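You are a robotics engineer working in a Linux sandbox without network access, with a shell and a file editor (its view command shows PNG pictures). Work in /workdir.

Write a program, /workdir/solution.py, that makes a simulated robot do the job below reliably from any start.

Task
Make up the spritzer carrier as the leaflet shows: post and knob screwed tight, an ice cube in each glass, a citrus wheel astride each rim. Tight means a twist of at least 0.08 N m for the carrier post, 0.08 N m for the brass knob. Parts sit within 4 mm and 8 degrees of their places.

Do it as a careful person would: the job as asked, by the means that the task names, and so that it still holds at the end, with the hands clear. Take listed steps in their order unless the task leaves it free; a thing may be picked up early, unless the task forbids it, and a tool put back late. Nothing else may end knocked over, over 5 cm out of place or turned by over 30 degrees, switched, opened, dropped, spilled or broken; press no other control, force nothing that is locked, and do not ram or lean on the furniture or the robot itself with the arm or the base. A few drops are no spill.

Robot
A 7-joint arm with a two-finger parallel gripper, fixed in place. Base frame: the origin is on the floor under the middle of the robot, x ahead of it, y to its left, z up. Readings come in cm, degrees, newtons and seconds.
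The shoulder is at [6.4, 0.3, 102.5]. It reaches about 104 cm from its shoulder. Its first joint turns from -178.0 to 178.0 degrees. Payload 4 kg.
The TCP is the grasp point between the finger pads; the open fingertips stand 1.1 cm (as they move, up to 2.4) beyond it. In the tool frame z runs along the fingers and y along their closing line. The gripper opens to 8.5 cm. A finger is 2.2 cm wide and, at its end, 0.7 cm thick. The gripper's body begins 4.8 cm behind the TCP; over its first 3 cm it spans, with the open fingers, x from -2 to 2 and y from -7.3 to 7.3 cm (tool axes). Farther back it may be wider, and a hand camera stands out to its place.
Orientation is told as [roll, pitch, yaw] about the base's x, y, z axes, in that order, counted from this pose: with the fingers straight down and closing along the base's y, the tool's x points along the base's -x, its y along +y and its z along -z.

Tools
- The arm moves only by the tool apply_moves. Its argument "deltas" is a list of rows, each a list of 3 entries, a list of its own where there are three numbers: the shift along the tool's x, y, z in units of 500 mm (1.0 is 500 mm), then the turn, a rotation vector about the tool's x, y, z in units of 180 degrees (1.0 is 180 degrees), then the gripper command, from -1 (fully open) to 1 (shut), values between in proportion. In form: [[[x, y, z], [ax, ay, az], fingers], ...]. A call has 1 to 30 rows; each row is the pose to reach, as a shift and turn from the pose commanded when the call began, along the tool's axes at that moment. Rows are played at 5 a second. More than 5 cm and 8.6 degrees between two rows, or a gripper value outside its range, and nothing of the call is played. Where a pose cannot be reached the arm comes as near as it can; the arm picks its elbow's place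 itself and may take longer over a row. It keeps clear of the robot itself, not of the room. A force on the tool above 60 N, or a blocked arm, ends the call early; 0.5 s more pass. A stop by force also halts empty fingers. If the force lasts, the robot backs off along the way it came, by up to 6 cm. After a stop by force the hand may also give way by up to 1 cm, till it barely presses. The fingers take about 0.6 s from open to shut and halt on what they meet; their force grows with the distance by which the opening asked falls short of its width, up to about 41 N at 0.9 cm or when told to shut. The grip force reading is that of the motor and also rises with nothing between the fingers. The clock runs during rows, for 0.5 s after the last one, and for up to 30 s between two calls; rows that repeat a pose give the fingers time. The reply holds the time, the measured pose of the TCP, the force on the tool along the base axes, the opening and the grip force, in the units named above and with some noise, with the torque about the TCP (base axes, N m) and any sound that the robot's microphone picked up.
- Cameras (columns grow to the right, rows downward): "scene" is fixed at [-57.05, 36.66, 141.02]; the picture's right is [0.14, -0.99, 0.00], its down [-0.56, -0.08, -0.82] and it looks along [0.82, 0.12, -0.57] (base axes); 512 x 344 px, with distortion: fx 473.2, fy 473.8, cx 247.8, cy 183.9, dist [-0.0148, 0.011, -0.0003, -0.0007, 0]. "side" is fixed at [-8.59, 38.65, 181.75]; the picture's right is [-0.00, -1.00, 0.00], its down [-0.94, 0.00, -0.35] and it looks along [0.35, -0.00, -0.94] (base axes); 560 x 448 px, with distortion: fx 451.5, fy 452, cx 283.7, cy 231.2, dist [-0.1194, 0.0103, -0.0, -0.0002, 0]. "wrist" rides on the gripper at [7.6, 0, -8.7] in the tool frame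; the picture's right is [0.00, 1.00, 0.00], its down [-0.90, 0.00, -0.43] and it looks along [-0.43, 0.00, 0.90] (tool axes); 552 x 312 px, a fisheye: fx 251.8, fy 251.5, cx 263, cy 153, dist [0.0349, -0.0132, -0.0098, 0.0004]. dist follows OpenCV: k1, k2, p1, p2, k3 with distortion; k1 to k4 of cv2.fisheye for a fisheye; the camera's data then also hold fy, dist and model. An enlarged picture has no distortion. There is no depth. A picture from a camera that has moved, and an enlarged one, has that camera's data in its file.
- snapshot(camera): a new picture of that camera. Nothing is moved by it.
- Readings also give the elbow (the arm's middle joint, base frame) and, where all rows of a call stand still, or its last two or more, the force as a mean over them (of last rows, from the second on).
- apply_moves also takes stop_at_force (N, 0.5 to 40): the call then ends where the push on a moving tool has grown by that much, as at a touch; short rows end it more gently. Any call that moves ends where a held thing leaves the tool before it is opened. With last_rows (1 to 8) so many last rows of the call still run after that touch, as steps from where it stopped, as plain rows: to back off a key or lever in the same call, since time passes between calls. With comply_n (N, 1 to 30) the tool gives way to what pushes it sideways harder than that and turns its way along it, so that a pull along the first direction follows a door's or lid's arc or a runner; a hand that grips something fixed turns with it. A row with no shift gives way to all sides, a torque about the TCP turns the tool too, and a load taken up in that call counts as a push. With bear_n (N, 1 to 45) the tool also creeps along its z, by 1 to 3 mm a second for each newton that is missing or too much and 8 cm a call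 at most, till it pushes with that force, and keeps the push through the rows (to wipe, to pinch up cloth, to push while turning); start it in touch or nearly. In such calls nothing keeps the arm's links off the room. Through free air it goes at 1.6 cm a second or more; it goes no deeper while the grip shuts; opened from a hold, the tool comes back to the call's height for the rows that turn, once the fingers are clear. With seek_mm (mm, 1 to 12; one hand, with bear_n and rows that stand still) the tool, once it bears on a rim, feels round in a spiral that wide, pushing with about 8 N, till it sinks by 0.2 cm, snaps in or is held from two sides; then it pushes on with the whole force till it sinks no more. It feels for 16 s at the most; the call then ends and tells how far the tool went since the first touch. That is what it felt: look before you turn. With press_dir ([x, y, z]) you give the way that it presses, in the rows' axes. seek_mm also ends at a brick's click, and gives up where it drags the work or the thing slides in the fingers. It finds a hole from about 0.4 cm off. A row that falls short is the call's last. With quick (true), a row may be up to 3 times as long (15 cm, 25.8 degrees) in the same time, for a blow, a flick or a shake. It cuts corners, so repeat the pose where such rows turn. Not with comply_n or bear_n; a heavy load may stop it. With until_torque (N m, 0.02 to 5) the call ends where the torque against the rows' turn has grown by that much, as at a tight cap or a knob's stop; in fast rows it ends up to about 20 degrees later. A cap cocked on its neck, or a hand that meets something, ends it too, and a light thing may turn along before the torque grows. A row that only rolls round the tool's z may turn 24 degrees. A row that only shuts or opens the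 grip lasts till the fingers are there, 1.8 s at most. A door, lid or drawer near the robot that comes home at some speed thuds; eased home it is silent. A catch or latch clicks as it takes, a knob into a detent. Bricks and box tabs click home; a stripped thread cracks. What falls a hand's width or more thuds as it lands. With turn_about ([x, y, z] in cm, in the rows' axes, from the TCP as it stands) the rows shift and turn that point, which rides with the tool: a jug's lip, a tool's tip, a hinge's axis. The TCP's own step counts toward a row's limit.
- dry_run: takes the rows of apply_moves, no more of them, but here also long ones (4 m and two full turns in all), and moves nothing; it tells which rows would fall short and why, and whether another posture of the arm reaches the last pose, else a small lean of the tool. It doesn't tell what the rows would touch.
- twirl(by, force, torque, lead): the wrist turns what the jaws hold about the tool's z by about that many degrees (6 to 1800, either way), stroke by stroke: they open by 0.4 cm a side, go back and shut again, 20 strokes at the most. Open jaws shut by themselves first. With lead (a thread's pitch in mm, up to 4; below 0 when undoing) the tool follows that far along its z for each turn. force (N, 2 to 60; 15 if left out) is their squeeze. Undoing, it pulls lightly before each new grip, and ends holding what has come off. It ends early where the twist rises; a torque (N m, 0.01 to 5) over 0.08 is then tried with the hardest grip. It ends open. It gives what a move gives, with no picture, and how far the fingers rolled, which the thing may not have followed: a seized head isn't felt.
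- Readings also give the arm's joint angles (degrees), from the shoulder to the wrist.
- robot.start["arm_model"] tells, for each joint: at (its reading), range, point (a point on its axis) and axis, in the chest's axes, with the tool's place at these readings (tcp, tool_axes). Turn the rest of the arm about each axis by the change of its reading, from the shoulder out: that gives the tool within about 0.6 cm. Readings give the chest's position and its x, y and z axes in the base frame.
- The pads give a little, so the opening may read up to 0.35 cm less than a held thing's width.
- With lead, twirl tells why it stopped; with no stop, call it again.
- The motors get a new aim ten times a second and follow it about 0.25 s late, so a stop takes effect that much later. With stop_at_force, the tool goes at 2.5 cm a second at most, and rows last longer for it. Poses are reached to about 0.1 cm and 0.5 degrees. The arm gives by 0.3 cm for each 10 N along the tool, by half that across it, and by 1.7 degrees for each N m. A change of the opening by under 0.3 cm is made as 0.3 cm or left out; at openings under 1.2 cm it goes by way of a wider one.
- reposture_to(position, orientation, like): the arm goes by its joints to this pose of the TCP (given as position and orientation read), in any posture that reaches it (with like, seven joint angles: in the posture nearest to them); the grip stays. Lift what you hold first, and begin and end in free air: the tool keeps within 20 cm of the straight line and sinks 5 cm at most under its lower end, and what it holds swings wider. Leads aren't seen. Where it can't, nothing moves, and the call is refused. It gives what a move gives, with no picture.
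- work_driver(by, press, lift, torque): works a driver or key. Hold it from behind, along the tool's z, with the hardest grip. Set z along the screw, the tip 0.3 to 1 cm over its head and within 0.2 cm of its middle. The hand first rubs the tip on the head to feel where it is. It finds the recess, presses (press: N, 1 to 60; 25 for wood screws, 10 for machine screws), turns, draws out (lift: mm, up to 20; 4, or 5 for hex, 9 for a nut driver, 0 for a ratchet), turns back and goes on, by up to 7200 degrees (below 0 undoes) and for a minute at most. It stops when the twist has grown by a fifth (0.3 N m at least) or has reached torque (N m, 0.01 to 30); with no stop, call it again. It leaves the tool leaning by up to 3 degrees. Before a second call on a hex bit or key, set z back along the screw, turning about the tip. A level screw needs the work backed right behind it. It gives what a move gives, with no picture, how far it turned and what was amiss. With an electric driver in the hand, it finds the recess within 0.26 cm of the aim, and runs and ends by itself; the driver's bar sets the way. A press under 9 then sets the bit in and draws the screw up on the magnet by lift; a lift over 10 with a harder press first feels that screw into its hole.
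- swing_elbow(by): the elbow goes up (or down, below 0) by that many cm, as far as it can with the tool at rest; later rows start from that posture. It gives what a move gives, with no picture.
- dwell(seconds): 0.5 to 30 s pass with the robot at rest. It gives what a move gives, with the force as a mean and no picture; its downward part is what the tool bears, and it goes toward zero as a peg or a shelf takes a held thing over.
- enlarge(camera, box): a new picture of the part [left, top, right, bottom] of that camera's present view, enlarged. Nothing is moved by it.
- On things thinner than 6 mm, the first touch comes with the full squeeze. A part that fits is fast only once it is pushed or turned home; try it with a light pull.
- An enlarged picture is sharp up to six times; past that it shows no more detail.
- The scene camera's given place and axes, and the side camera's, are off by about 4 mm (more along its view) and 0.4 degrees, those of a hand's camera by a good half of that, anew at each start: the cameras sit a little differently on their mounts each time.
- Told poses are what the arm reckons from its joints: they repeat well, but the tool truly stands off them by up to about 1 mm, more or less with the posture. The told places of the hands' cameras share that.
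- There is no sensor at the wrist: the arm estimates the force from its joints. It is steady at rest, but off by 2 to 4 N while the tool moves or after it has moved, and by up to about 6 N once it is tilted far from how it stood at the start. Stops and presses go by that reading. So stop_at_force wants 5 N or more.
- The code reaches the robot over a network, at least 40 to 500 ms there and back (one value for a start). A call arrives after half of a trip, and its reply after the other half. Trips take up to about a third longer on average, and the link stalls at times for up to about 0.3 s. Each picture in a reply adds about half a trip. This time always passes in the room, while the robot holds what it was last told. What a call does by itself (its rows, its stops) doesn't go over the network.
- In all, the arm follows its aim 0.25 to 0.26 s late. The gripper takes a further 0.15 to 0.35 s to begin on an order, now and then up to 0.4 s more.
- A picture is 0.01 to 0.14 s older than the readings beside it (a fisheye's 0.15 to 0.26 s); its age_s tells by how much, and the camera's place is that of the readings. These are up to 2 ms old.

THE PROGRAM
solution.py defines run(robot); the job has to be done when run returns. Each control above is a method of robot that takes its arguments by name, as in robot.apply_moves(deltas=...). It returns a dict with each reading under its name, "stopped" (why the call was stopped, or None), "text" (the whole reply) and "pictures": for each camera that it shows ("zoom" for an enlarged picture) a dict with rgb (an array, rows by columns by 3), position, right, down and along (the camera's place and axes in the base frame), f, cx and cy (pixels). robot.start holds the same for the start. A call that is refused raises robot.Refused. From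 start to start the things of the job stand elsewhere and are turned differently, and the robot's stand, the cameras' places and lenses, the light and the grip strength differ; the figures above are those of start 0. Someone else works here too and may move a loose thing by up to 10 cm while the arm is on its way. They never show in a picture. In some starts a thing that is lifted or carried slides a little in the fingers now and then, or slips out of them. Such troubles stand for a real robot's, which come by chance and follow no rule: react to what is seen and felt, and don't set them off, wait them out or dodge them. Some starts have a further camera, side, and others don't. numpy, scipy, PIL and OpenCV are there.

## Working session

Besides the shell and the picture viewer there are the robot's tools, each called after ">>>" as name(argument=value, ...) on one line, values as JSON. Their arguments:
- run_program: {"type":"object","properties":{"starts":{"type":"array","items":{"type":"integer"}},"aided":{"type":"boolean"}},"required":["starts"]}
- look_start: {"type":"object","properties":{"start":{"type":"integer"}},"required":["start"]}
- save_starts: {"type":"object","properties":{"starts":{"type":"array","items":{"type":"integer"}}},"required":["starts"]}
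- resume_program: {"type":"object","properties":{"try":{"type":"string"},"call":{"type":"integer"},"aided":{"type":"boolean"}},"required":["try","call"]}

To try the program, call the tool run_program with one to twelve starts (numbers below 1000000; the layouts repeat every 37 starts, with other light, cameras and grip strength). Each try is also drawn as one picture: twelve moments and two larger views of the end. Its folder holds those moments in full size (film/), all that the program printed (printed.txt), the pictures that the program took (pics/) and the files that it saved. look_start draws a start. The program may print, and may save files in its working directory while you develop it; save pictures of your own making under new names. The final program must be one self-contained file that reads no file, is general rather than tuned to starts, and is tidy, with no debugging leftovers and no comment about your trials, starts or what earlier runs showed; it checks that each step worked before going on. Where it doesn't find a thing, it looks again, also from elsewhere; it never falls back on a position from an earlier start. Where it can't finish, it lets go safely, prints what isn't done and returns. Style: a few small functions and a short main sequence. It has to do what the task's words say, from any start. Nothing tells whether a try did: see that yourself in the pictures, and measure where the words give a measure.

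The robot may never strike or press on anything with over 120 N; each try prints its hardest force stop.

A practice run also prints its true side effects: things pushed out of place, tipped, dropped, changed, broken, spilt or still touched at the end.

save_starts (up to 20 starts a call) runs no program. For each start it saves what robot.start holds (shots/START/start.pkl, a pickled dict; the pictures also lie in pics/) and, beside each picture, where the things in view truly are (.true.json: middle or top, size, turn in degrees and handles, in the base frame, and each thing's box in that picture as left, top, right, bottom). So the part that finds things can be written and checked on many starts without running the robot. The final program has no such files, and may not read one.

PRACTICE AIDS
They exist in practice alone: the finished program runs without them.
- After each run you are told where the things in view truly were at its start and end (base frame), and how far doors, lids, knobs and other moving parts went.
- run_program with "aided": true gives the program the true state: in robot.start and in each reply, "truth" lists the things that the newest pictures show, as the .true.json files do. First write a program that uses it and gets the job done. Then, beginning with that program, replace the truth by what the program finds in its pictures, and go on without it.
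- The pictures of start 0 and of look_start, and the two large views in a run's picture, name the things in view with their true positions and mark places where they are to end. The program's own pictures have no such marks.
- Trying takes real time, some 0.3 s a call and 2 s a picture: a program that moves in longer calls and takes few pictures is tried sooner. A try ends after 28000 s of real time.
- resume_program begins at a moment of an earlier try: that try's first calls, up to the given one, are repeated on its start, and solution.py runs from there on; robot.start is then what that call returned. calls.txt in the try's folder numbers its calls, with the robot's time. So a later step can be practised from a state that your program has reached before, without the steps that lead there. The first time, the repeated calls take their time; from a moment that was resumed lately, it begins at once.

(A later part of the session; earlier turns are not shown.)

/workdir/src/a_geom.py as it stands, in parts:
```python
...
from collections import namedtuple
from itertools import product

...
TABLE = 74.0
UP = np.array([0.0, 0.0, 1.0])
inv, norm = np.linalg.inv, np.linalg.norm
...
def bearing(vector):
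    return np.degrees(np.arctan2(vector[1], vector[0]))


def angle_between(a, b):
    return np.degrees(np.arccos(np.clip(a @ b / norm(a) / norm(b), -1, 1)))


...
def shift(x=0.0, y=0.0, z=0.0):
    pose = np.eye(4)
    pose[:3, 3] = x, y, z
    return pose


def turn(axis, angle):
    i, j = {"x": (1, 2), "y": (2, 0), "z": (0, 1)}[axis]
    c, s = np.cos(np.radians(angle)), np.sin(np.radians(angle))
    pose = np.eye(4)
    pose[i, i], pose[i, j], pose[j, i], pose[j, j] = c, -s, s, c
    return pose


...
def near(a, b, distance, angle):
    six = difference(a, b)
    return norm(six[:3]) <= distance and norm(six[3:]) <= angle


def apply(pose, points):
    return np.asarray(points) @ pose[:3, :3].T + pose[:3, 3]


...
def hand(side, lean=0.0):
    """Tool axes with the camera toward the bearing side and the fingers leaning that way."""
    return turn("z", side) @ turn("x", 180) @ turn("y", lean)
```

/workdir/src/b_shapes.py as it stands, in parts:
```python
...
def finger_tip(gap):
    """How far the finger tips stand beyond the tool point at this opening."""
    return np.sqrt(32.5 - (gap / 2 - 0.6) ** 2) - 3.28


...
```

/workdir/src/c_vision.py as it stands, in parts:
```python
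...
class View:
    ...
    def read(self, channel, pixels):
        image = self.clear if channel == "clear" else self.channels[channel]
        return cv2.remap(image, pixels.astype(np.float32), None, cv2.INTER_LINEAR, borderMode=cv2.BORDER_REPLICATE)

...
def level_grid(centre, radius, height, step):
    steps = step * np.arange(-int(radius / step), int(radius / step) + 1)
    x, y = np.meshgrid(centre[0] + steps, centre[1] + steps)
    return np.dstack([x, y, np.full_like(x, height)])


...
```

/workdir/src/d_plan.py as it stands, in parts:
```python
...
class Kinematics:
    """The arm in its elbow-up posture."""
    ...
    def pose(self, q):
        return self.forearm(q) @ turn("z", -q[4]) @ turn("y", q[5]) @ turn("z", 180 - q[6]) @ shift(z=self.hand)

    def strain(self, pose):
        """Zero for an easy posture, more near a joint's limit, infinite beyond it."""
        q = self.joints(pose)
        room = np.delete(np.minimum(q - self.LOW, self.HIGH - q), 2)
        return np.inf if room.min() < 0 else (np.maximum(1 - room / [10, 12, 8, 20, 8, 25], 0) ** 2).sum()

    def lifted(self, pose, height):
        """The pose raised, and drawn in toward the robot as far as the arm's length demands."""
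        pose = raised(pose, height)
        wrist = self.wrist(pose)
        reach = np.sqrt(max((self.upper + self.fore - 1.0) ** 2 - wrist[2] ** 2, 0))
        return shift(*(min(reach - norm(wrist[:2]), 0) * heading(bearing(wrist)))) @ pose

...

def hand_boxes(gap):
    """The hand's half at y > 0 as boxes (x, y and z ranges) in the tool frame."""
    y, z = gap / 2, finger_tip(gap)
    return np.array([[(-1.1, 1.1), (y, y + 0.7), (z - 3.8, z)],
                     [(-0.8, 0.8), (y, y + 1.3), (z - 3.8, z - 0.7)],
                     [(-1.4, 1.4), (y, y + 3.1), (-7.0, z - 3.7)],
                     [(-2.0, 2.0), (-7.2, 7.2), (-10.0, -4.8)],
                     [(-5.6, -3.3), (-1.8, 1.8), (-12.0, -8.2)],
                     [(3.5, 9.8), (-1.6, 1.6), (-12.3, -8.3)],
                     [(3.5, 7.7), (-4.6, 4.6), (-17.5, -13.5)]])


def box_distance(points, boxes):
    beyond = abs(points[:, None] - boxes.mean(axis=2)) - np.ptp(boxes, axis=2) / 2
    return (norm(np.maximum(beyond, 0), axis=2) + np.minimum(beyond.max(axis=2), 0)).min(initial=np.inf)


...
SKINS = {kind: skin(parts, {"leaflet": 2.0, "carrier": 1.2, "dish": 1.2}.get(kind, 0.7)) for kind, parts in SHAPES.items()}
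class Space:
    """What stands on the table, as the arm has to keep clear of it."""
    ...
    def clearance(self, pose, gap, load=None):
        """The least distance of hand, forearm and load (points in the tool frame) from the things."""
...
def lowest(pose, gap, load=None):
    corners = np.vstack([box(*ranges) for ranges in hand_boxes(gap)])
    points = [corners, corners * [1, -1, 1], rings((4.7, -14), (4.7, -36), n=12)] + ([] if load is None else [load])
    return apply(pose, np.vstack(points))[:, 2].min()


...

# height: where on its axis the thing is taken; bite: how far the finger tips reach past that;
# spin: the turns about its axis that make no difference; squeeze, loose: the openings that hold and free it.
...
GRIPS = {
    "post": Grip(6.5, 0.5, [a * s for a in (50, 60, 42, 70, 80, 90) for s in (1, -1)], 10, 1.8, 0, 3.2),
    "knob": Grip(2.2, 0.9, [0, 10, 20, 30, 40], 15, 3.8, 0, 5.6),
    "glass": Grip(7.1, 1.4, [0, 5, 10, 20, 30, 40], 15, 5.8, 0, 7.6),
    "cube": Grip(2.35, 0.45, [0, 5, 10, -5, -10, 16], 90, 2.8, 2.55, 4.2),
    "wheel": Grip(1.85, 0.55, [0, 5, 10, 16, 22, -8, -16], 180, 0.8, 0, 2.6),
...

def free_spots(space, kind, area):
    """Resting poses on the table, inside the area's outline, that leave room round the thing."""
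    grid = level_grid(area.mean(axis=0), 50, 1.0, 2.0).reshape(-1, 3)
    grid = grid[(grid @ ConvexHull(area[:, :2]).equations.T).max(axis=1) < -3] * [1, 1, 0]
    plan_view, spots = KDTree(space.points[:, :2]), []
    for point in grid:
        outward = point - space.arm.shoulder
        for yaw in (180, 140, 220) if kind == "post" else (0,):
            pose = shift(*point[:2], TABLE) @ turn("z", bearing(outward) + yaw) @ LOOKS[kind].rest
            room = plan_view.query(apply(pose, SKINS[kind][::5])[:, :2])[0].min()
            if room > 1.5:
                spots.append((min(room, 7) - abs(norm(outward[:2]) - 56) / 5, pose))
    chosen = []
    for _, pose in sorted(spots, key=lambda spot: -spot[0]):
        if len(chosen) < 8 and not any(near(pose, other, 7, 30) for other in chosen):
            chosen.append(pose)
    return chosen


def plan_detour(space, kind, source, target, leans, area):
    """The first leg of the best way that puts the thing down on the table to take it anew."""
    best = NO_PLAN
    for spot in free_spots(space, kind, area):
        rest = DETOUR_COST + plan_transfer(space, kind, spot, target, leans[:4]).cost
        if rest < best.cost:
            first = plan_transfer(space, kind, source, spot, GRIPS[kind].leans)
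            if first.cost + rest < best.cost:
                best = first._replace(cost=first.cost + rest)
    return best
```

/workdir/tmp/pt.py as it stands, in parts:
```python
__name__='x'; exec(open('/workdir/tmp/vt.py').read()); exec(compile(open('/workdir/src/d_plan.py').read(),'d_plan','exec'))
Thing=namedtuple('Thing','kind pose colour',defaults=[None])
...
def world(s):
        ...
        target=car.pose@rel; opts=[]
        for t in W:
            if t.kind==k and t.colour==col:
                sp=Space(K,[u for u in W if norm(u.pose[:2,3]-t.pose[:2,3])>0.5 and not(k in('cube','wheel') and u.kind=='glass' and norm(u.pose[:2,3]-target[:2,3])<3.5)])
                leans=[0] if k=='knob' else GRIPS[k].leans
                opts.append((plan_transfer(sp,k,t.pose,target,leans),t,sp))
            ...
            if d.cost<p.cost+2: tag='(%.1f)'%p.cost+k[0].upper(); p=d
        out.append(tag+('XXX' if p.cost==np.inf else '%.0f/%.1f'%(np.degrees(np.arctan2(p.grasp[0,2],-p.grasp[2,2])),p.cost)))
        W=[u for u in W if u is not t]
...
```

```bash
cd /workdir; python3 - <<'E'
p='/workdir/src/d_plan.py'; s=open(p).read()
old=s[s.index('def hand_boxes'):s.index('def box_distance')]
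new='''@cache
def hand_boxes(gap):
    """The hand's half at y > 0 as boxes (x, y and z ranges) in the tool frame."""
    y, z = gap / 2, finger_tip(gap)
    link = np.linspace((y + 3.1, z - 4.6), (6.1 + 0.08 * gap, -5.8 - 0.28 * gap), 4)
    return np.array([[(-1.1, 1.1), (y, y + 0.7), (z - 3.8, z)],
                     [(-0.8, 0.8), (y, y + 1.3), (z - 3.8, z - 0.7)],
                     [(-2.0, 2.0), (y, y + 2.0), (-8.3, z - 3.7)],
                     *([(-1.4, 1.4), (y, out), (low - 1.4, low)] for out, low in link),
                     [(-2.0, 2.0), (-4.0, 4.0), (-10.0, -6.0)],
                     [(-5.6, -3.3), (-1.8, 1.8), (-12.0, -8.2)],
                     [(3.5, 9.8), (-1.6, 1.6), (-12.3, -8.3)],
                     [(3.5, 7.7), (-4.6, 4.6), (-17.5, -13.5)]])


'''
s=s.replace(old,new)
s=s[:s.index('# height: where')]+'''class Grasp(namedtuple("Grasp", "height bite width loose lean cost")):
    """A way to hold a thing: where on its axis, how far the finger tips reach past that, its width there,
    the opening that frees it, and the fingers' lean against its axis."""

    @property
    def tool(self):
        """The tool's pose in the thing's frame."""
        return shift(z=self.height) @ hand(0, self.lean) @ shift(z=self.bite - finger_tip(self.width))


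def leaning(height, bite, width, loose, leans):
    return [Grasp(height, bite, width, loose, lean, abs(lean) / 12) for lean in leans]


POST_FROM_ABOVE = Grasp(11.0, 1.7, 2.54, 4.6, 0, 0)
GRASPS = {
    "post": [Grasp(height, bite, width, width + 1.1, lean * sign, cost)
             for height, bite, width, cost, leans in ((6.5, 0.5, 1.76, 0, (50, 60, 42, 70, 80, 90)),
                                                      (10.8, 0.5, 2.54, 1, (50, 70, 90)), (4.2, 0.5, 1.76, 1, (70, 90)),
                                                      (6.5, 0.25, 1.76, 2, (90,)))
             for lean in leans for sign in (1, -1)] + [POST_FROM_ABOVE],
    "knob": leaning(2.2, 0.9, 3.74, 5.6, (0, 10, 20, 30, 40)),
    "glass": leaning(7.1, 1.4, 5.8, 7.6, (0, 5, 10, 20, 30, 40)),
    "cube": leaning(2.35, 0.45, 2.8, 4.2, (0, 5, -5, 10, -10, 16)),
    "wheel": leaning(1.85, 0.55, 0.8, 2.6, (0, 5, 10, -8, 16, -16, 22)),
}
SYMMETRY = {"post": 10, "knob": 15, "glass": 15, "cube": 90, "wheel": 180}
STAND_OFF, TRAVEL_LEVEL, DETOUR_COST = 9.0, TABLE + 21.5, 2.0
Plan = namedtuple("Plan", "cost grasp source target")
NO_PLAN = Plan(np.inf, None, None, None)


def best_spin(space, kind, pose, grasp, picking=False):
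    """Of the thing's turns about its axis that make no difference, the one that suits the grasp best."""
    load = apply(inv(grasp.tool), SKINS[kind])
    best = np.inf, None
    for spin in range(0, 360, SYMMETRY[kind]):
        spun = pose @ turn("z", spin)
        tool = spun @ grasp.tool
        slant = (angle_between(tool[:3, 2], -UP) / 45) ** 2 + 3 * abs(tool[2, 1])
        if slant + space.arm.strain(tool) < best[0]:
            poses = [tool] + [space.arm.lifted(tool, h) for h in (3, 7, 12, 18)]
            cost = space.cost(poses, grasp.loose, load)
            if picking and slant + cost < best[0]:
                cost = max(cost, space.cost([tool @ shift(z=-d) for d in (2, 5, STAND_OFF)], grasp.loose))
            best = min(best, (slant + cost, spun), key=lambda item: item[0])
    return best


def plan_transfer(space, kind, source, target, grasps):
    """The best way to take a thing from one pose to another without letting go."""
    best = NO_PLAN
    for grasp in grasps:
        if grasp.cost < best.cost:
            cost, start = best_spin(space, kind, source, grasp, picking=True)
            if grasp.cost + cost < best.cost:
                more, end = best_spin(space, kind, target, grasp)
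                best = min(best, Plan(grasp.cost + cost + more, grasp, start, end), key=lambda plan: plan.cost)
    return best


'''+s[s.index('def free_spots'):]
s=s.replace("def plan_detour(space, kind, source, target, leans, area)","def plan_detour(space, kind, source, target, grasps, area)").replace("target, leans[:4])","target, grasps[:4])").replace("GRIPS[kind].leans","GRASPS[kind]")
open(p,'w').write(s)
p='/workdir/src/a_geom.py'; s=open(p).read(); open(p,'w').write(s.replace("from itertools","from functools import cache\nfrom itertools"))
p='/workdir/tmp/pt.py'; s=open(p).read()
s=s.replace("leans=[0] if k=='knob' else GRIPS[k].leans","leans=GRASPS[k][:1 if k=='knob' else None]").replace("'%.0f/%.1f'%(np.degrees(np.arctan2(p.grasp[0,2],-p.grasp[2,2])),p.cost)","'%.0f%s/%.1f'%(p.grasp.lean,'@%s,%s'%(p.grasp.height,p.grasp.bite) if k=='post' and p.grasp.cost else '',p.cost)")
s=s.replace("if norm(u.pose[:2,3]-t.pose[:2,3])>0.5 and","if norm(u.pose[:2,3]-t.pose[:2,3])>0.5 and (k,u.kind) not in(('cube','dish'),('wheel','rack')) and")
open(p,'w').write(s)
E
(OMP_NUM_THREADS=1 python3 tmp/pt.py 'range(0,19)' > tmp/o1.txt &  OMP_NUM_THREADS=1 python3 tmp/pt.py 'range(19,37)' > tmp/o2.txt; wait); cat tmp/o1.txt tmp/o2.txt | sed 's/[kgcw]0\/[01]\.[0-9]/./g; s/[gcw]-\?[0-9]*\/[012]\.[0-9]/,/g'
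```

```text
0 p-60/2.3 . . . . , . . . . . . . . t9
1 (5.5)P90/4.8 (inf)K20/5.6 g5/5.0 . . , , . . . , , , , t22
2 pXXX . . , . . . . . . . . . . t16
3 p-70/3.4 . . . . , . . . . . . . . t12
4 p-70@4.2,0.5/4.2 (inf)K20/4.2 . . . . . . . . . . . . t13
5 p-70/2.8 . . . . , . . . . . , , , t14
6 p-60/3.3 (inf)K10/3.7 . . , , . . . . . . . . t15
7 p-50/2.1 . . . . , . . . . . . . , t9
8 (7.9)P-90@10.8,0.5/7.0 . . . . , . . . . . . . . t13
9 p80/3.9 . . . , , . . . . . . , , t10
10 p-50/2.1 . . . . . . . . . . , . . t12
11 (6.7)P90/6.0 (inf)K20/4.5 . . . , . . . . . . . . t19
12 p-70/3.6 . . , , g30/4.1 . . . . . . . . t11
13 (6.0)P90/4.1 (inf)K30/5.9 . , . , . . . . . . . . t18
14 p-50/2.7 . . . . , . . . . . . . . t12
15 p80/3.8 . . . . , . . . . . . , . t12
16 p-70/3.6 . . . . , . . . . . . , , t9
17 (7.5)P-90/6.0 (inf)K10/3.0 . . . . . . . . . . . . t15
18 p-50@10.8,0.5/3.4 . . . . . . . . . . . . , t8
19 p-50/2.1 . . . . . . . . . . . , . t11
20 p70/3.3 . . . . , . . . . , . , , t15
21 p-50/2.3 . . . . , . . . . . . . . t12
22 (5.6)P90/4.6 . . . . . . . . . . . . , t13
23 p-60/2.3 . . . . , . . . . . . . , t15
24 (6.7)P90/5.5 . . . . , . . . . . . . , t14
25 p-70/3.6 . . . . , . . . . , , , , t12
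26 p70/3.7 (inf)K20/4.5 . . . . . . . . . . . . t16
27 p-50/2.2 . . . , , . . . . . . . , t10
28 p70/3.1 . . . . , . . . . . . . . t10
29 (inf)P90/5.1 . . . . . . . . . . . . . t13
30 pXXX . g5/4.3 . , g30/3.4 , . . . , , . . t12
31 p-60/2.5 . . . . . . . . . . . . . t11
32 p-60/2.3 . . . . , . . . . . . . . t13
33 p-80/3.8 . . . , g30/3.4 . . . . . . . . t10
34 p60/2.5 . . . . , . . . . . . . . t12
35 p60/2.3 . . . , , . . . . . . , , t13
36 p-70/3.5 . . , , g30/4.5 . . . . . . . . t9
```

```bash
cd /workdir; ls src; cat > tmp/t.py <<'E'
import sys; sys.argv=sys.argv[:1]
exec(open('tmp/pt.py').read())
for s in (2,30):
    K=Kinematics(pickle.load(open(f'shots/{s}/start.pkl','rb'))); W,car=world(s)
    t=[t for t in W if t.kind=='post'][0]; sp=Space(K,[u for u in W if u is not t])
    print(s,'spots',len(free_spots(sp,'post',np.array([t.pose[:3,3] for t in W]))))
    for g in GRASPS['post']:
        if abs(g.lean)<70: continue
        rows=[]
        for spin in range(0,360,10):
            tool=t.pose@turn('z',spin)@g.tool
            if tool[2,2]>-0.5: continue
            low=lowest(tool,g.loose)-74
            if low>-0.1 and K.strain(tool)<np.inf: rows.append((spin,round(float(low),2),[round(float(sp.clearance(p,g.loose)),1) for p in [tool]+[K.lifted(tool,h) for h in (3,7,12,18)]],[round(float(K.strain(p)),1) for p in [K.lifted(tool,h) for h in (0,7,18)]+[tool@shift(z=-9)]]))
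        if rows: print(' ',g.height,g.bite,g.lean,rows[:3])
E
python3 tmp/t.py
```

```text
a_geom.py
b_shapes.py
c_vision.py
d_plan.py
2 spots 8
  6.5 0.5 70 [(0, 0.58, [-0.3, 1.4, 3.1, 5.9, 11.0], [0.0, 0.0, 0.0, 0.0]), (10, 0.22, [-0.6, 1.3, 2.8, 5.7, 10.6], [0.0, 0.0, 0.0, 0.0]), (350, 0.22, [0.1, 1.5, 3.3, 6.1, 11.1], [0.0, 0.0, 0.0, 0.0])]
  6.5 0.5 -70 [(180, 0.58, [0.3, 1.4, 3.1, 5.9, 11.0], [0.0, 0.0, 0.0, 0.0]), (190, 0.22, [-0.1, 1.3, 2.8, 5.7, 10.6], [0.0, 0.0, 0.0, 0.0])]
  6.5 0.5 80 [(0, 0.74, [1.1, 2.3, 3.7, 6.0, 11.1], [0.0, 0.0, 0.0, 0.0]), (10, 0.38, [0.8, 2.3, 3.5, 5.7, 10.7], [0.0, 0.0, 0.0, 0.0]), (20, 0.05, [0.3, 1.3, 3.2, 5.5, 10.4], [0.0, 0.0, 0.0, 0.0])]
  6.5 0.5 -80 [(180, 0.74, [1.7, 2.3, 3.7, 6.0, 11.1], [0.0, 0.0, 0.0, 0.0]), (190, 0.38, [1.0, 2.3, 3.5, 5.7, 10.7], [0.0, 0.0, 0.0, 0.0]), (200, 0.05, [0.3, 1.3, 3.2, 5.5, 10.4], [0.0, 0.0, 0.0, 0.0])]
  6.5 0.5 90 [(0, 0.92, [2.9, 3.1, 4.1, 6.0, 11.2], [0.1, 0.0, 0.0, 0.0]), (10, 0.56, [2.3, 3.1, 4.1, 5.8, 10.9], [0.0, 0.0, 0.0, 0.0]), (20, 0.22, [1.8, 2.4, 3.9, 5.5, 10.6], [0.0, 0.0, 0.0, 0.0])]
  6.5 0.5 -90 [(180, 0.92, [2.9, 3.1, 4.1, 6.0, 11.2], [0.1, 0.0, 0.0, 0.0]), (190, 0.56, [2.3, 3.1, 4.1, 5.8, 10.9], [0.0, 0.0, 0.0, 0.0]), (200, 0.22, [1.9, 2.4, 3.9, 5.5, 10.6], [0.0, 0.0, 0.0, 0.0])]
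  10.8 0.5 70 [(0, 0.54, [-1.0, -0.9, -0.3, 4.0, 10.0], [0.0, 0.0, 0.0, 0.0]), (10, 0.11, [-1.0, -0.9, -0.2, 3.6, 9.6], [0.0, 0.0, 0.0, 0.0]), (350, 0.11, [-1.0, -0.8, -0.2, 4.2, 9.9], [0.0, 0.0, 0.0, 0.1])]
  10.8 0.5 -70 [(180, 0.54, [-1.0, -0.9, -0.3, 4.0, 10.0], [0.1, 0.0, 0.0, 0.0]), (190, 0.11, [-1.0, -0.9, -0.2, 3.6, 9.6], [0.0, 0.0, 0.0, 0.0])]
  10.8 0.5 90 [(0, 0.88, [-1.0, -0.8, -0.2, 4.4, 10.4], [0.1, 0.0, 0.0, 0.0]), (10, 0.45, [-0.7, -0.8, -0.2, 4.0, 10.0], [0.0, 0.0, 0.0, 0.0]), (20, 0.05, [-0.6, -0.6, -0.2, 3.6, 9.6], [0.0, 0.0, 0.0, 0.0])]
  10.8 0.5 -90 [(180, 0.88, [-1.0, -0.8, -0.2, 4.4, 10.4], [0.1, 0.0, 0.0, 0.0]), (190, 0.45, [-0.7, -0.8, -0.2, 4.0, 10.0], [0.0, 0.0, 0.0, 0.0]), (200, 0.05, [-0.6, -0.6, -0.2, 3.6, 9.6], [0.0, 0.0, 0.0, 0.0])]
  4.2 0.5 70 [(0, 0.62, [-0.7, 2.0, 5.0, 7.8, 12.1], [0.0, 0.0, 0.0, 0.0]), (10, 0.26, [-0.9, 1.6, 4.8, 7.6, 11.8], [0.0, 0.0, 0.0, 0.0]), (20, -0.06, [-1.1, 1.0, 4.3, 7.5, 11.5], [0.0, 0.0, 0.0, 0.0])]
  4.2 0.5 -70 [(160, -0.06, [0.7, 3.4, 5.3, 8.0, 12.0], [0.5, inf, 0.3, inf]), (180, 0.62, [0.4, 3.4, 5.0, 7.8, 12.1], [0.0, 0.0, 0.0, 0.0]), (190, 0.26, [0.1, 2.9, 4.8, 7.6, 11.8], [0.0, 0.0, 0.0, 0.0])]
  4.2 0.5 90 [(0, 0.96, [3.0, 5.4, 6.3, 7.8, 12.3], [0.1, 0.0, 0.0, 0.0]), (10, 0.6, [2.6, 5.1, 6.1, 7.6, 12.0], [0.0, 0.0, 0.0, 0.0]), (20, 0.26, [1.8, 4.5, 5.8, 7.4, 11.7], [0.0, 0.0, 0.0, 0.0])]
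  4.2 0.5 -90 [(180, 0.96, [3.4, 5.4, 6.3, 7.8, 12.3], [0.1, 0.0, 0.0, 0.0]), (190, 0.6, [3.1, 5.1, 6.1, 7.6, 12.0], [0.0, 0.0, 0.0, 0.0]), (200, 0.26, [3.0, 4.5, 5.8, 7.4, 11.7], [0.0, 0.0, 0.0, 0.0])]
  6.5 0.25 90 [(0, 1.17, [3.1, 3.1, 4.1, 6.2, 11.4], [0.1, 0.0, 0.0, 0.0]), (10, 0.8, [2.3, 3.1, 4.1, 5.9, 11.1], [0.0, 0.0, 0.0, 0.0]), (20, 0.45, [1.8, 2.4, 4.0, 5.7, 10.8], [0.0, 0.0, 0.0, 0.0])]
  6.5 0.25 -90 [(180, 1.17, [3.1, 3.1, 4.1, 6.2, 11.4], [0.1, 0.0, 0.0, 0.0]), (190, 0.8, [2.3, 3.1, 4.1, 5.9, 11.1], [0.0, 0.0, 0.0, 0.0]), (200, 0.45, [1.8, 2.4, 4.0, 5.7, 10.8], [0.0, 0.0, 0.0, 0.0])]
30 spots 8
  6.5 0.5 90 [(330, -0.08, [-1.4, -0.6, 1.4, 5.6, 10.6], [0.0, 0.0, 0.0, 0.0]), (340, 0.22, [-0.7, -0.2, 2.4, 5.8, 10.4], [0.0, 0.0, 0.4, 0.0])]
  6.5 0.5 -90 [(150, -0.08, [-1.4, -0.6, 1.4, 5.6, 10.6], [0.0, 0.0, 0.0, 0.0]), (160, 0.22, [-0.7, -0.2, 2.4, 5.8, 10.4], [0.0, 0.0, 0.4, 0.0])]
  10.8 0.5 90 [(340, 0.05, [-0.6, -0.2, 2.1, 4.6, 9.7], [0.4, 0.4, 0.4, 0.0])]
  10.8 0.5 -90 [(160, 0.05, [-0.6, -0.2, 2.1, 4.6, 9.7], [0.4, 0.4, 0.4, 0.0])]
  4.2 0.5 90 [(330, -0.04, [-0.5, -0.3, 1.9, 6.2, 10.9], [0.0, 0.0, 0.0, 0.0]), (340, 0.26, [-0.4, 0.6, 2.8, 6.3, 11.0], [0.0, 0.0, 0.4, 0.0])]
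  4.2 0.5 -90 [(150, -0.04, [-0.5, -0.3, 1.9, 6.2, 10.9], [0.0, 0.0, 0.0, 0.0]), (160, 0.26, [-0.4, 0.6, 2.8, 6.3, 11.0], [0.0, 0.0, 0.4, 0.0])]
  6.5 0.25 90 [(330, 0.13, [-1.4, -0.6, 1.5, 5.7, 10.8], [0.0, 0.0, 0.0, 0.0]), (340, 0.45, [-0.7, -0.2, 2.6, 5.9, 10.6], [0.0, 0.0, 0.4, 0.0])]
  6.5 0.25 -90 [(150, 0.13, [-1.4, -0.6, 1.5, 5.7, 10.8], [0.0, 0.0, 0.0, 0.0]), (160, 0.45, [-0.7, -0.2, 2.6, 5.9, 10.6], [0.0, 0.0, 0.4, 0.0])]
```

```bash
cd /workdir; python3 - <<'E'
p='/workdir/src/d_plan.py'; s=open(p).read()
s=s[:s.index('def plan_transfer')]+'''def free_spots(space, kind, area):
    """Resting poses inside the area's outline that leave room round the thing, handiest first."""
    grid = level_grid(area.mean(axis=0), 50, 1.0, 2.0).reshape(-1, 3)
    grid = grid[(grid @ ConvexHull(area[:, :2]).equations.T).max(axis=1) < -3] * [1, 1, 0]
    plan_view, spots = KDTree(space.points[:, :2]), []
    for point in grid:
        outward = point - space.arm.shoulder
        for yaw in (0, 35, -35, 70, -70) if kind == "post" else (0,):
            pose = shift(*point[:2], TABLE) @ turn("z", bearing(-outward) + yaw) @ LOOKS[kind].rest
            room = plan_view.query(apply(pose, SKINS[kind][::5])[:, :2])[0].min()
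            if room > 1.5:
                spots.append((min(room, 7) - abs(norm(outward[:2]) - 56) / 5 - abs(yaw) / 70, pose))
    chosen = []
    for _, pose in sorted(spots, key=lambda spot: -spot[0]):
        if not any(norm(pose[:3, 3] - other[:3, 3]) < 5 and near(pose, other, 5, 25) for other in chosen):
            chosen.append(pose)
            yield pose


def rank_grasps(space, kind, pose, grasps, picking=False):
    """The grasps that fit a thing at this pose, as (cost, grasp, its pose for that grasp), cheapest first."""
    ranked = [(cost + grasp.cost, grasp, spun) for grasp in grasps
              for cost, spun in [best_spin(space, kind, pose, grasp, picking)] if cost < np.inf]
    return sorted(ranked, key=lambda item: item[0])


def plan_leg(space, kind, picks, target):
    """The cheapest of the ranked picks that also puts the thing down at the target."""
    best = NO_PLAN
    for cost, grasp, source in picks:
        if cost < best.cost:
            more, spun = best_spin(space, kind, target, grasp)
            best = min(best, Plan(cost + more, grasp, source, spun), key=lambda plan: plan.cost)
    return best


def plan_move(space, kind, source, target, area):
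    """The next leg of a thing's way to the target: straight there, or to a spot where it is taken anew."""
    picks = rank_grasps(space, kind, source, GRASPS[kind], picking=True)
    finals = [grasp for grasp in GRASPS[kind] if kind != "knob" or grasp.lean == 0]
    best = plan_leg(space, kind, [pick for pick in picks if pick[1] in finals], target)
    if not picks or best.cost < GOOD_ENOUGH or kind in ("cube", "wheel"):
        return best
    places = rank_grasps(space, kind, target, finals)[:5]
    for spot in islice(free_spots(space, kind, area), 40 if places else 0):
        rest = DETOUR_COST + min(cost + best_spin(space, kind, spot, grasp, True)[0] for cost, grasp, _ in places)
        if rest + picks[0][0] < best.cost:
            first = plan_leg(space, kind, picks[:5], spot)
            best = min(best, first._replace(cost=first.cost + rest), key=lambda plan: plan.cost)
        if best.cost < DETOUR_COST + places[0][0] + picks[0][0] + 2:
            break
    return best
'''
s=s.replace("STAND_OFF, TRAVEL_LEVEL, DETOUR_COST = 9.0, TABLE + 21.5, 2.0","STAND_OFF, TRAVEL_LEVEL = 9.0, TABLE + 21.5\nDETOUR_COST, GOOD_ENOUGH = 1.0, 4.0")
open(p,'w').write(s)
p='/workdir/src/a_geom.py'; s=open(p).read(); open(p,'w').write(s.replace("import product","import islice, product"))
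p='/workdir/tmp/pt.py'; s=open(p).read()
old=s[s.index("                leans="):s.index("        out.append(tag+")]
new='''                opts.append((plan_move(sp,k,t.pose,target,area),t,sp))
                if opts[-1][0].cost<1: break
        if not opts: out.append(k[0]+'?'); continue
        p,t,sp=min(opts,key=lambda o:o[0].cost); tag=k[0]
        if p.cost<np.inf and norm(p.target[:3,3]-target[:3,3])>0.1: tag=k[0].upper()
'''
s=s.replace(old,new).replace("        for t in W:\n            if t.kind==k","        for t in sorted(W,key=lambda t:abs(norm(t.pose[:2,3]-K.shoulder[:2])-50)):\n            if t.kind==k")
open(p,'w').write(s)
E
(OMP_NUM_THREADS=1 python3 tmp/pt.py 'range(0,19)' > tmp/o1.txt &  OMP_NUM_THREADS=1 python3 tmp/pt.py 'range(19,37)' > tmp/o2.txt; wait); cat tmp/o1.txt tmp/o2.txt | sed 's/ [kgcw]-\?[0-9]*\/[012]\.[0-9]//g' | paste - -
```

```text
0 p-60/2.3 t7	1 P-90/3.8 K20/4.6 g5/5.0 t14
2 pXXX t9	3 p-70/3.4 t9
4 P-90/4.1 K20/3.2 t13	5 p-70/2.8 t8
6 p-60/3.3 K10/2.7 t8	7 p-50/2.1 t7
8 P-90/5.2 t11	9 p80/3.9 t6
10 p-50/2.1 t9	11 P90/4.3 K20/4.1 t13
12 p-70/3.6 g30/4.1 t10	13 P90/3.1 K30/4.9 t10
14 p-50/2.7 t6	15 p80/3.8 t7
16 p-70/3.6 t6	17 P-90/5.0 K10/2.0 t9
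18 p-50@10.8,0.5/3.4 t6	19 p-50/2.1 t8
20 p70/3.3 t9	21 p-50/2.3 t9
22 P90/3.5 t13	23 p-60/2.3 t10
24 P90/4.6 t13	25 p-70/3.6 t8
26 p70/3.7 K20/3.5 t9	27 p-50/2.2 t7
28 p70/3.1 t7	29 P90/4.0 t12
30 pXXX g5/4.3 g30/3.4 t14	31 p-60/2.5 t6
32 p-60/2.3 t6	33 p-80/3.8 g30/3.4 t6
34 p60/2.5 t6	35 p60/2.3 t6
36 p-70/3.5 g30/4.5 t8	
```

```bash
cd /workdir; cat > tmp/t.py <<'E'
import sys; sys.argv=sys.argv[:1]
exec(open('tmp/pt.py').read())
s=2
K=Kinematics(pickle.load(open(f'shots/{s}/start.pkl','rb'))); W,car=world(s)
t=[t for t in W if t.kind=='post'][0]; sp=Space(K,[u for u in W if u is not t])
print([(round(float(c),1),g.height,g.lean) for c,g,_ in rank_grasps(sp,'post',t.pose,GRASPS['post'],True)])
pl=rank_grasps(sp,'post',car.pose@shift(z=DECK),GRASPS['post']); print([(round(float(c),1),g.height,g.lean) for c,g,_ in pl])
for spot in islice(free_spots(sp,'post',np.array([t.pose[:3,3] for t in W])),12):
    print(spot[:2,3].round(),round(bearing(spot[:,2])),[(round(float(c),1),g.height,g.lean) for c,g,_ in rank_grasps(sp,'post',spot,GRASPS['post'],True)][:9])
E
python3 tmp/t.py
```

```text
[]
[(0.0, 11.0, 0), (0.9, 6.5, 42), (0.9, 6.5, -42), (1.2, 6.5, -50), (1.2, 6.5, 50), (1.8, 6.5, -60), (1.8, 6.5, 60), (2.2, 10.8, 50), (2.2, 10.8, -50), (2.4, 6.5, -70), (2.5, 6.5, 70), (3.4, 10.8, -70), (3.4, 4.2, -70), (3.5, 10.8, 70), (3.5, 6.5, -80), (3.5, 6.5, 80), (3.6, 4.2, 70), (5.3, 10.8, 90), (5.7, 10.8, -90), (6.3, 6.5, 90), (8.2, 6.5, 90)]
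[34. 55.] -117 [(0.0, 6.5, -90), (0.1, 6.5, -80), (1.0, 10.8, -90), (1.0, 4.2, -90), (2.0, 6.5, -90), (2.2, 6.5, 90), (4.2, 6.5, 90)]
[35. 54.] -150 [(0.5, 6.5, -80), (0.6, 6.5, -90), (0.7, 6.5, -70), (1.0, 10.8, -90), (1.0, 10.8, 90), (1.2, 6.5, 80), (1.3, 6.5, 90), (1.7, 4.2, -90), (2.4, 4.2, -70)]
[18. 57.] -38 [(1.0, 6.5, -60), (1.0, 6.5, 60), (1.1, 6.5, -50), (1.1, 10.8, -90), (1.1, 10.8, 90), (1.2, 6.5, 50), (1.2, 10.8, 70), (1.2, 10.8, -70), (1.3, 6.5, -42)]
[30. 51.] -115 [(0.2, 6.5, -90), (0.7, 6.5, -80), (1.0, 4.2, -90), (1.7, 10.8, -90), (2.0, 6.5, 90), (2.2, 6.5, -90), (3.0, 4.2, 90), (4.0, 6.5, 90)]
[36. 50.] 175 [(0.6, 6.5, 90), (0.6, 6.5, -90), (0.8, 6.5, -80), (1.0, 4.2, 90), (1.0, 4.2, -90), (1.3, 6.5, -70), (1.7, 10.8, 90), (1.7, 10.8, -90), (1.9, 4.2, -70)]
[19. 61.] -71 [(1.6, 6.5, -90), (1.9, 6.5, -80), (2.1, 6.5, 70), (2.1, 6.5, -70), (2.2, 6.5, 80), (2.8, 4.2, -90), (3.3, 6.5, 90), (3.5, 6.5, -90), (5.1, 6.5, 90)]
[24. 53.] -77 [(1.0, 6.5, 80), (1.0, 6.5, -80), (1.1, 6.5, 70), (1.1, 6.5, -70), (1.1, 6.5, -90), (1.1, 6.5, 90), (1.3, 6.5, 60), (1.3, 6.5, -60), (1.3, 10.8, -90)]
[20. 59.] -135 [(0.6, 6.5, -90), (0.7, 6.5, 90), (1.0, 4.2, -90), (1.1, 4.2, 90), (1.8, 6.5, 80), (1.8, 6.5, -80), (2.4, 4.2, 70), (2.4, 4.2, -70), (2.6, 6.5, -90)]
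[22. 53.] -44 [(0.0, 6.5, 90), (0.0, 6.5, -90), (0.1, 6.5, 80), (0.1, 6.5, -80), (0.2, 6.5, 70), (0.2, 6.5, -70), (0.5, 6.5, -60), (0.5, 6.5, 60), (0.8, 6.5, -50)]
[26. 45.] -114 [(0.6, 6.5, -90), (1.3, 10.8, -90), (1.9, 4.2, -90), (2.0, 6.5, 90), (2.6, 6.5, -90), (2.9, 4.2, 90), (3.9, 6.5, 90)]
[21. 63.] -103 [(1.2, 6.5, -80), (1.3, 6.5, -90), (2.1, 10.8, -90), (3.2, 6.5, -90), (3.4, 4.2, -90), (3.6, 4.2, -70)]
[30. 53.] -178 [(1.0, 6.5, 80), (1.0, 6.5, -80), (1.4, 6.5, -90), (1.4, 6.5, 90), (2.1, 6.5, -70), (2.1, 6.5, 70), (3.3, 6.5, -90), (3.3, 6.5, 90), (3.4, 4.2, 70)]
```

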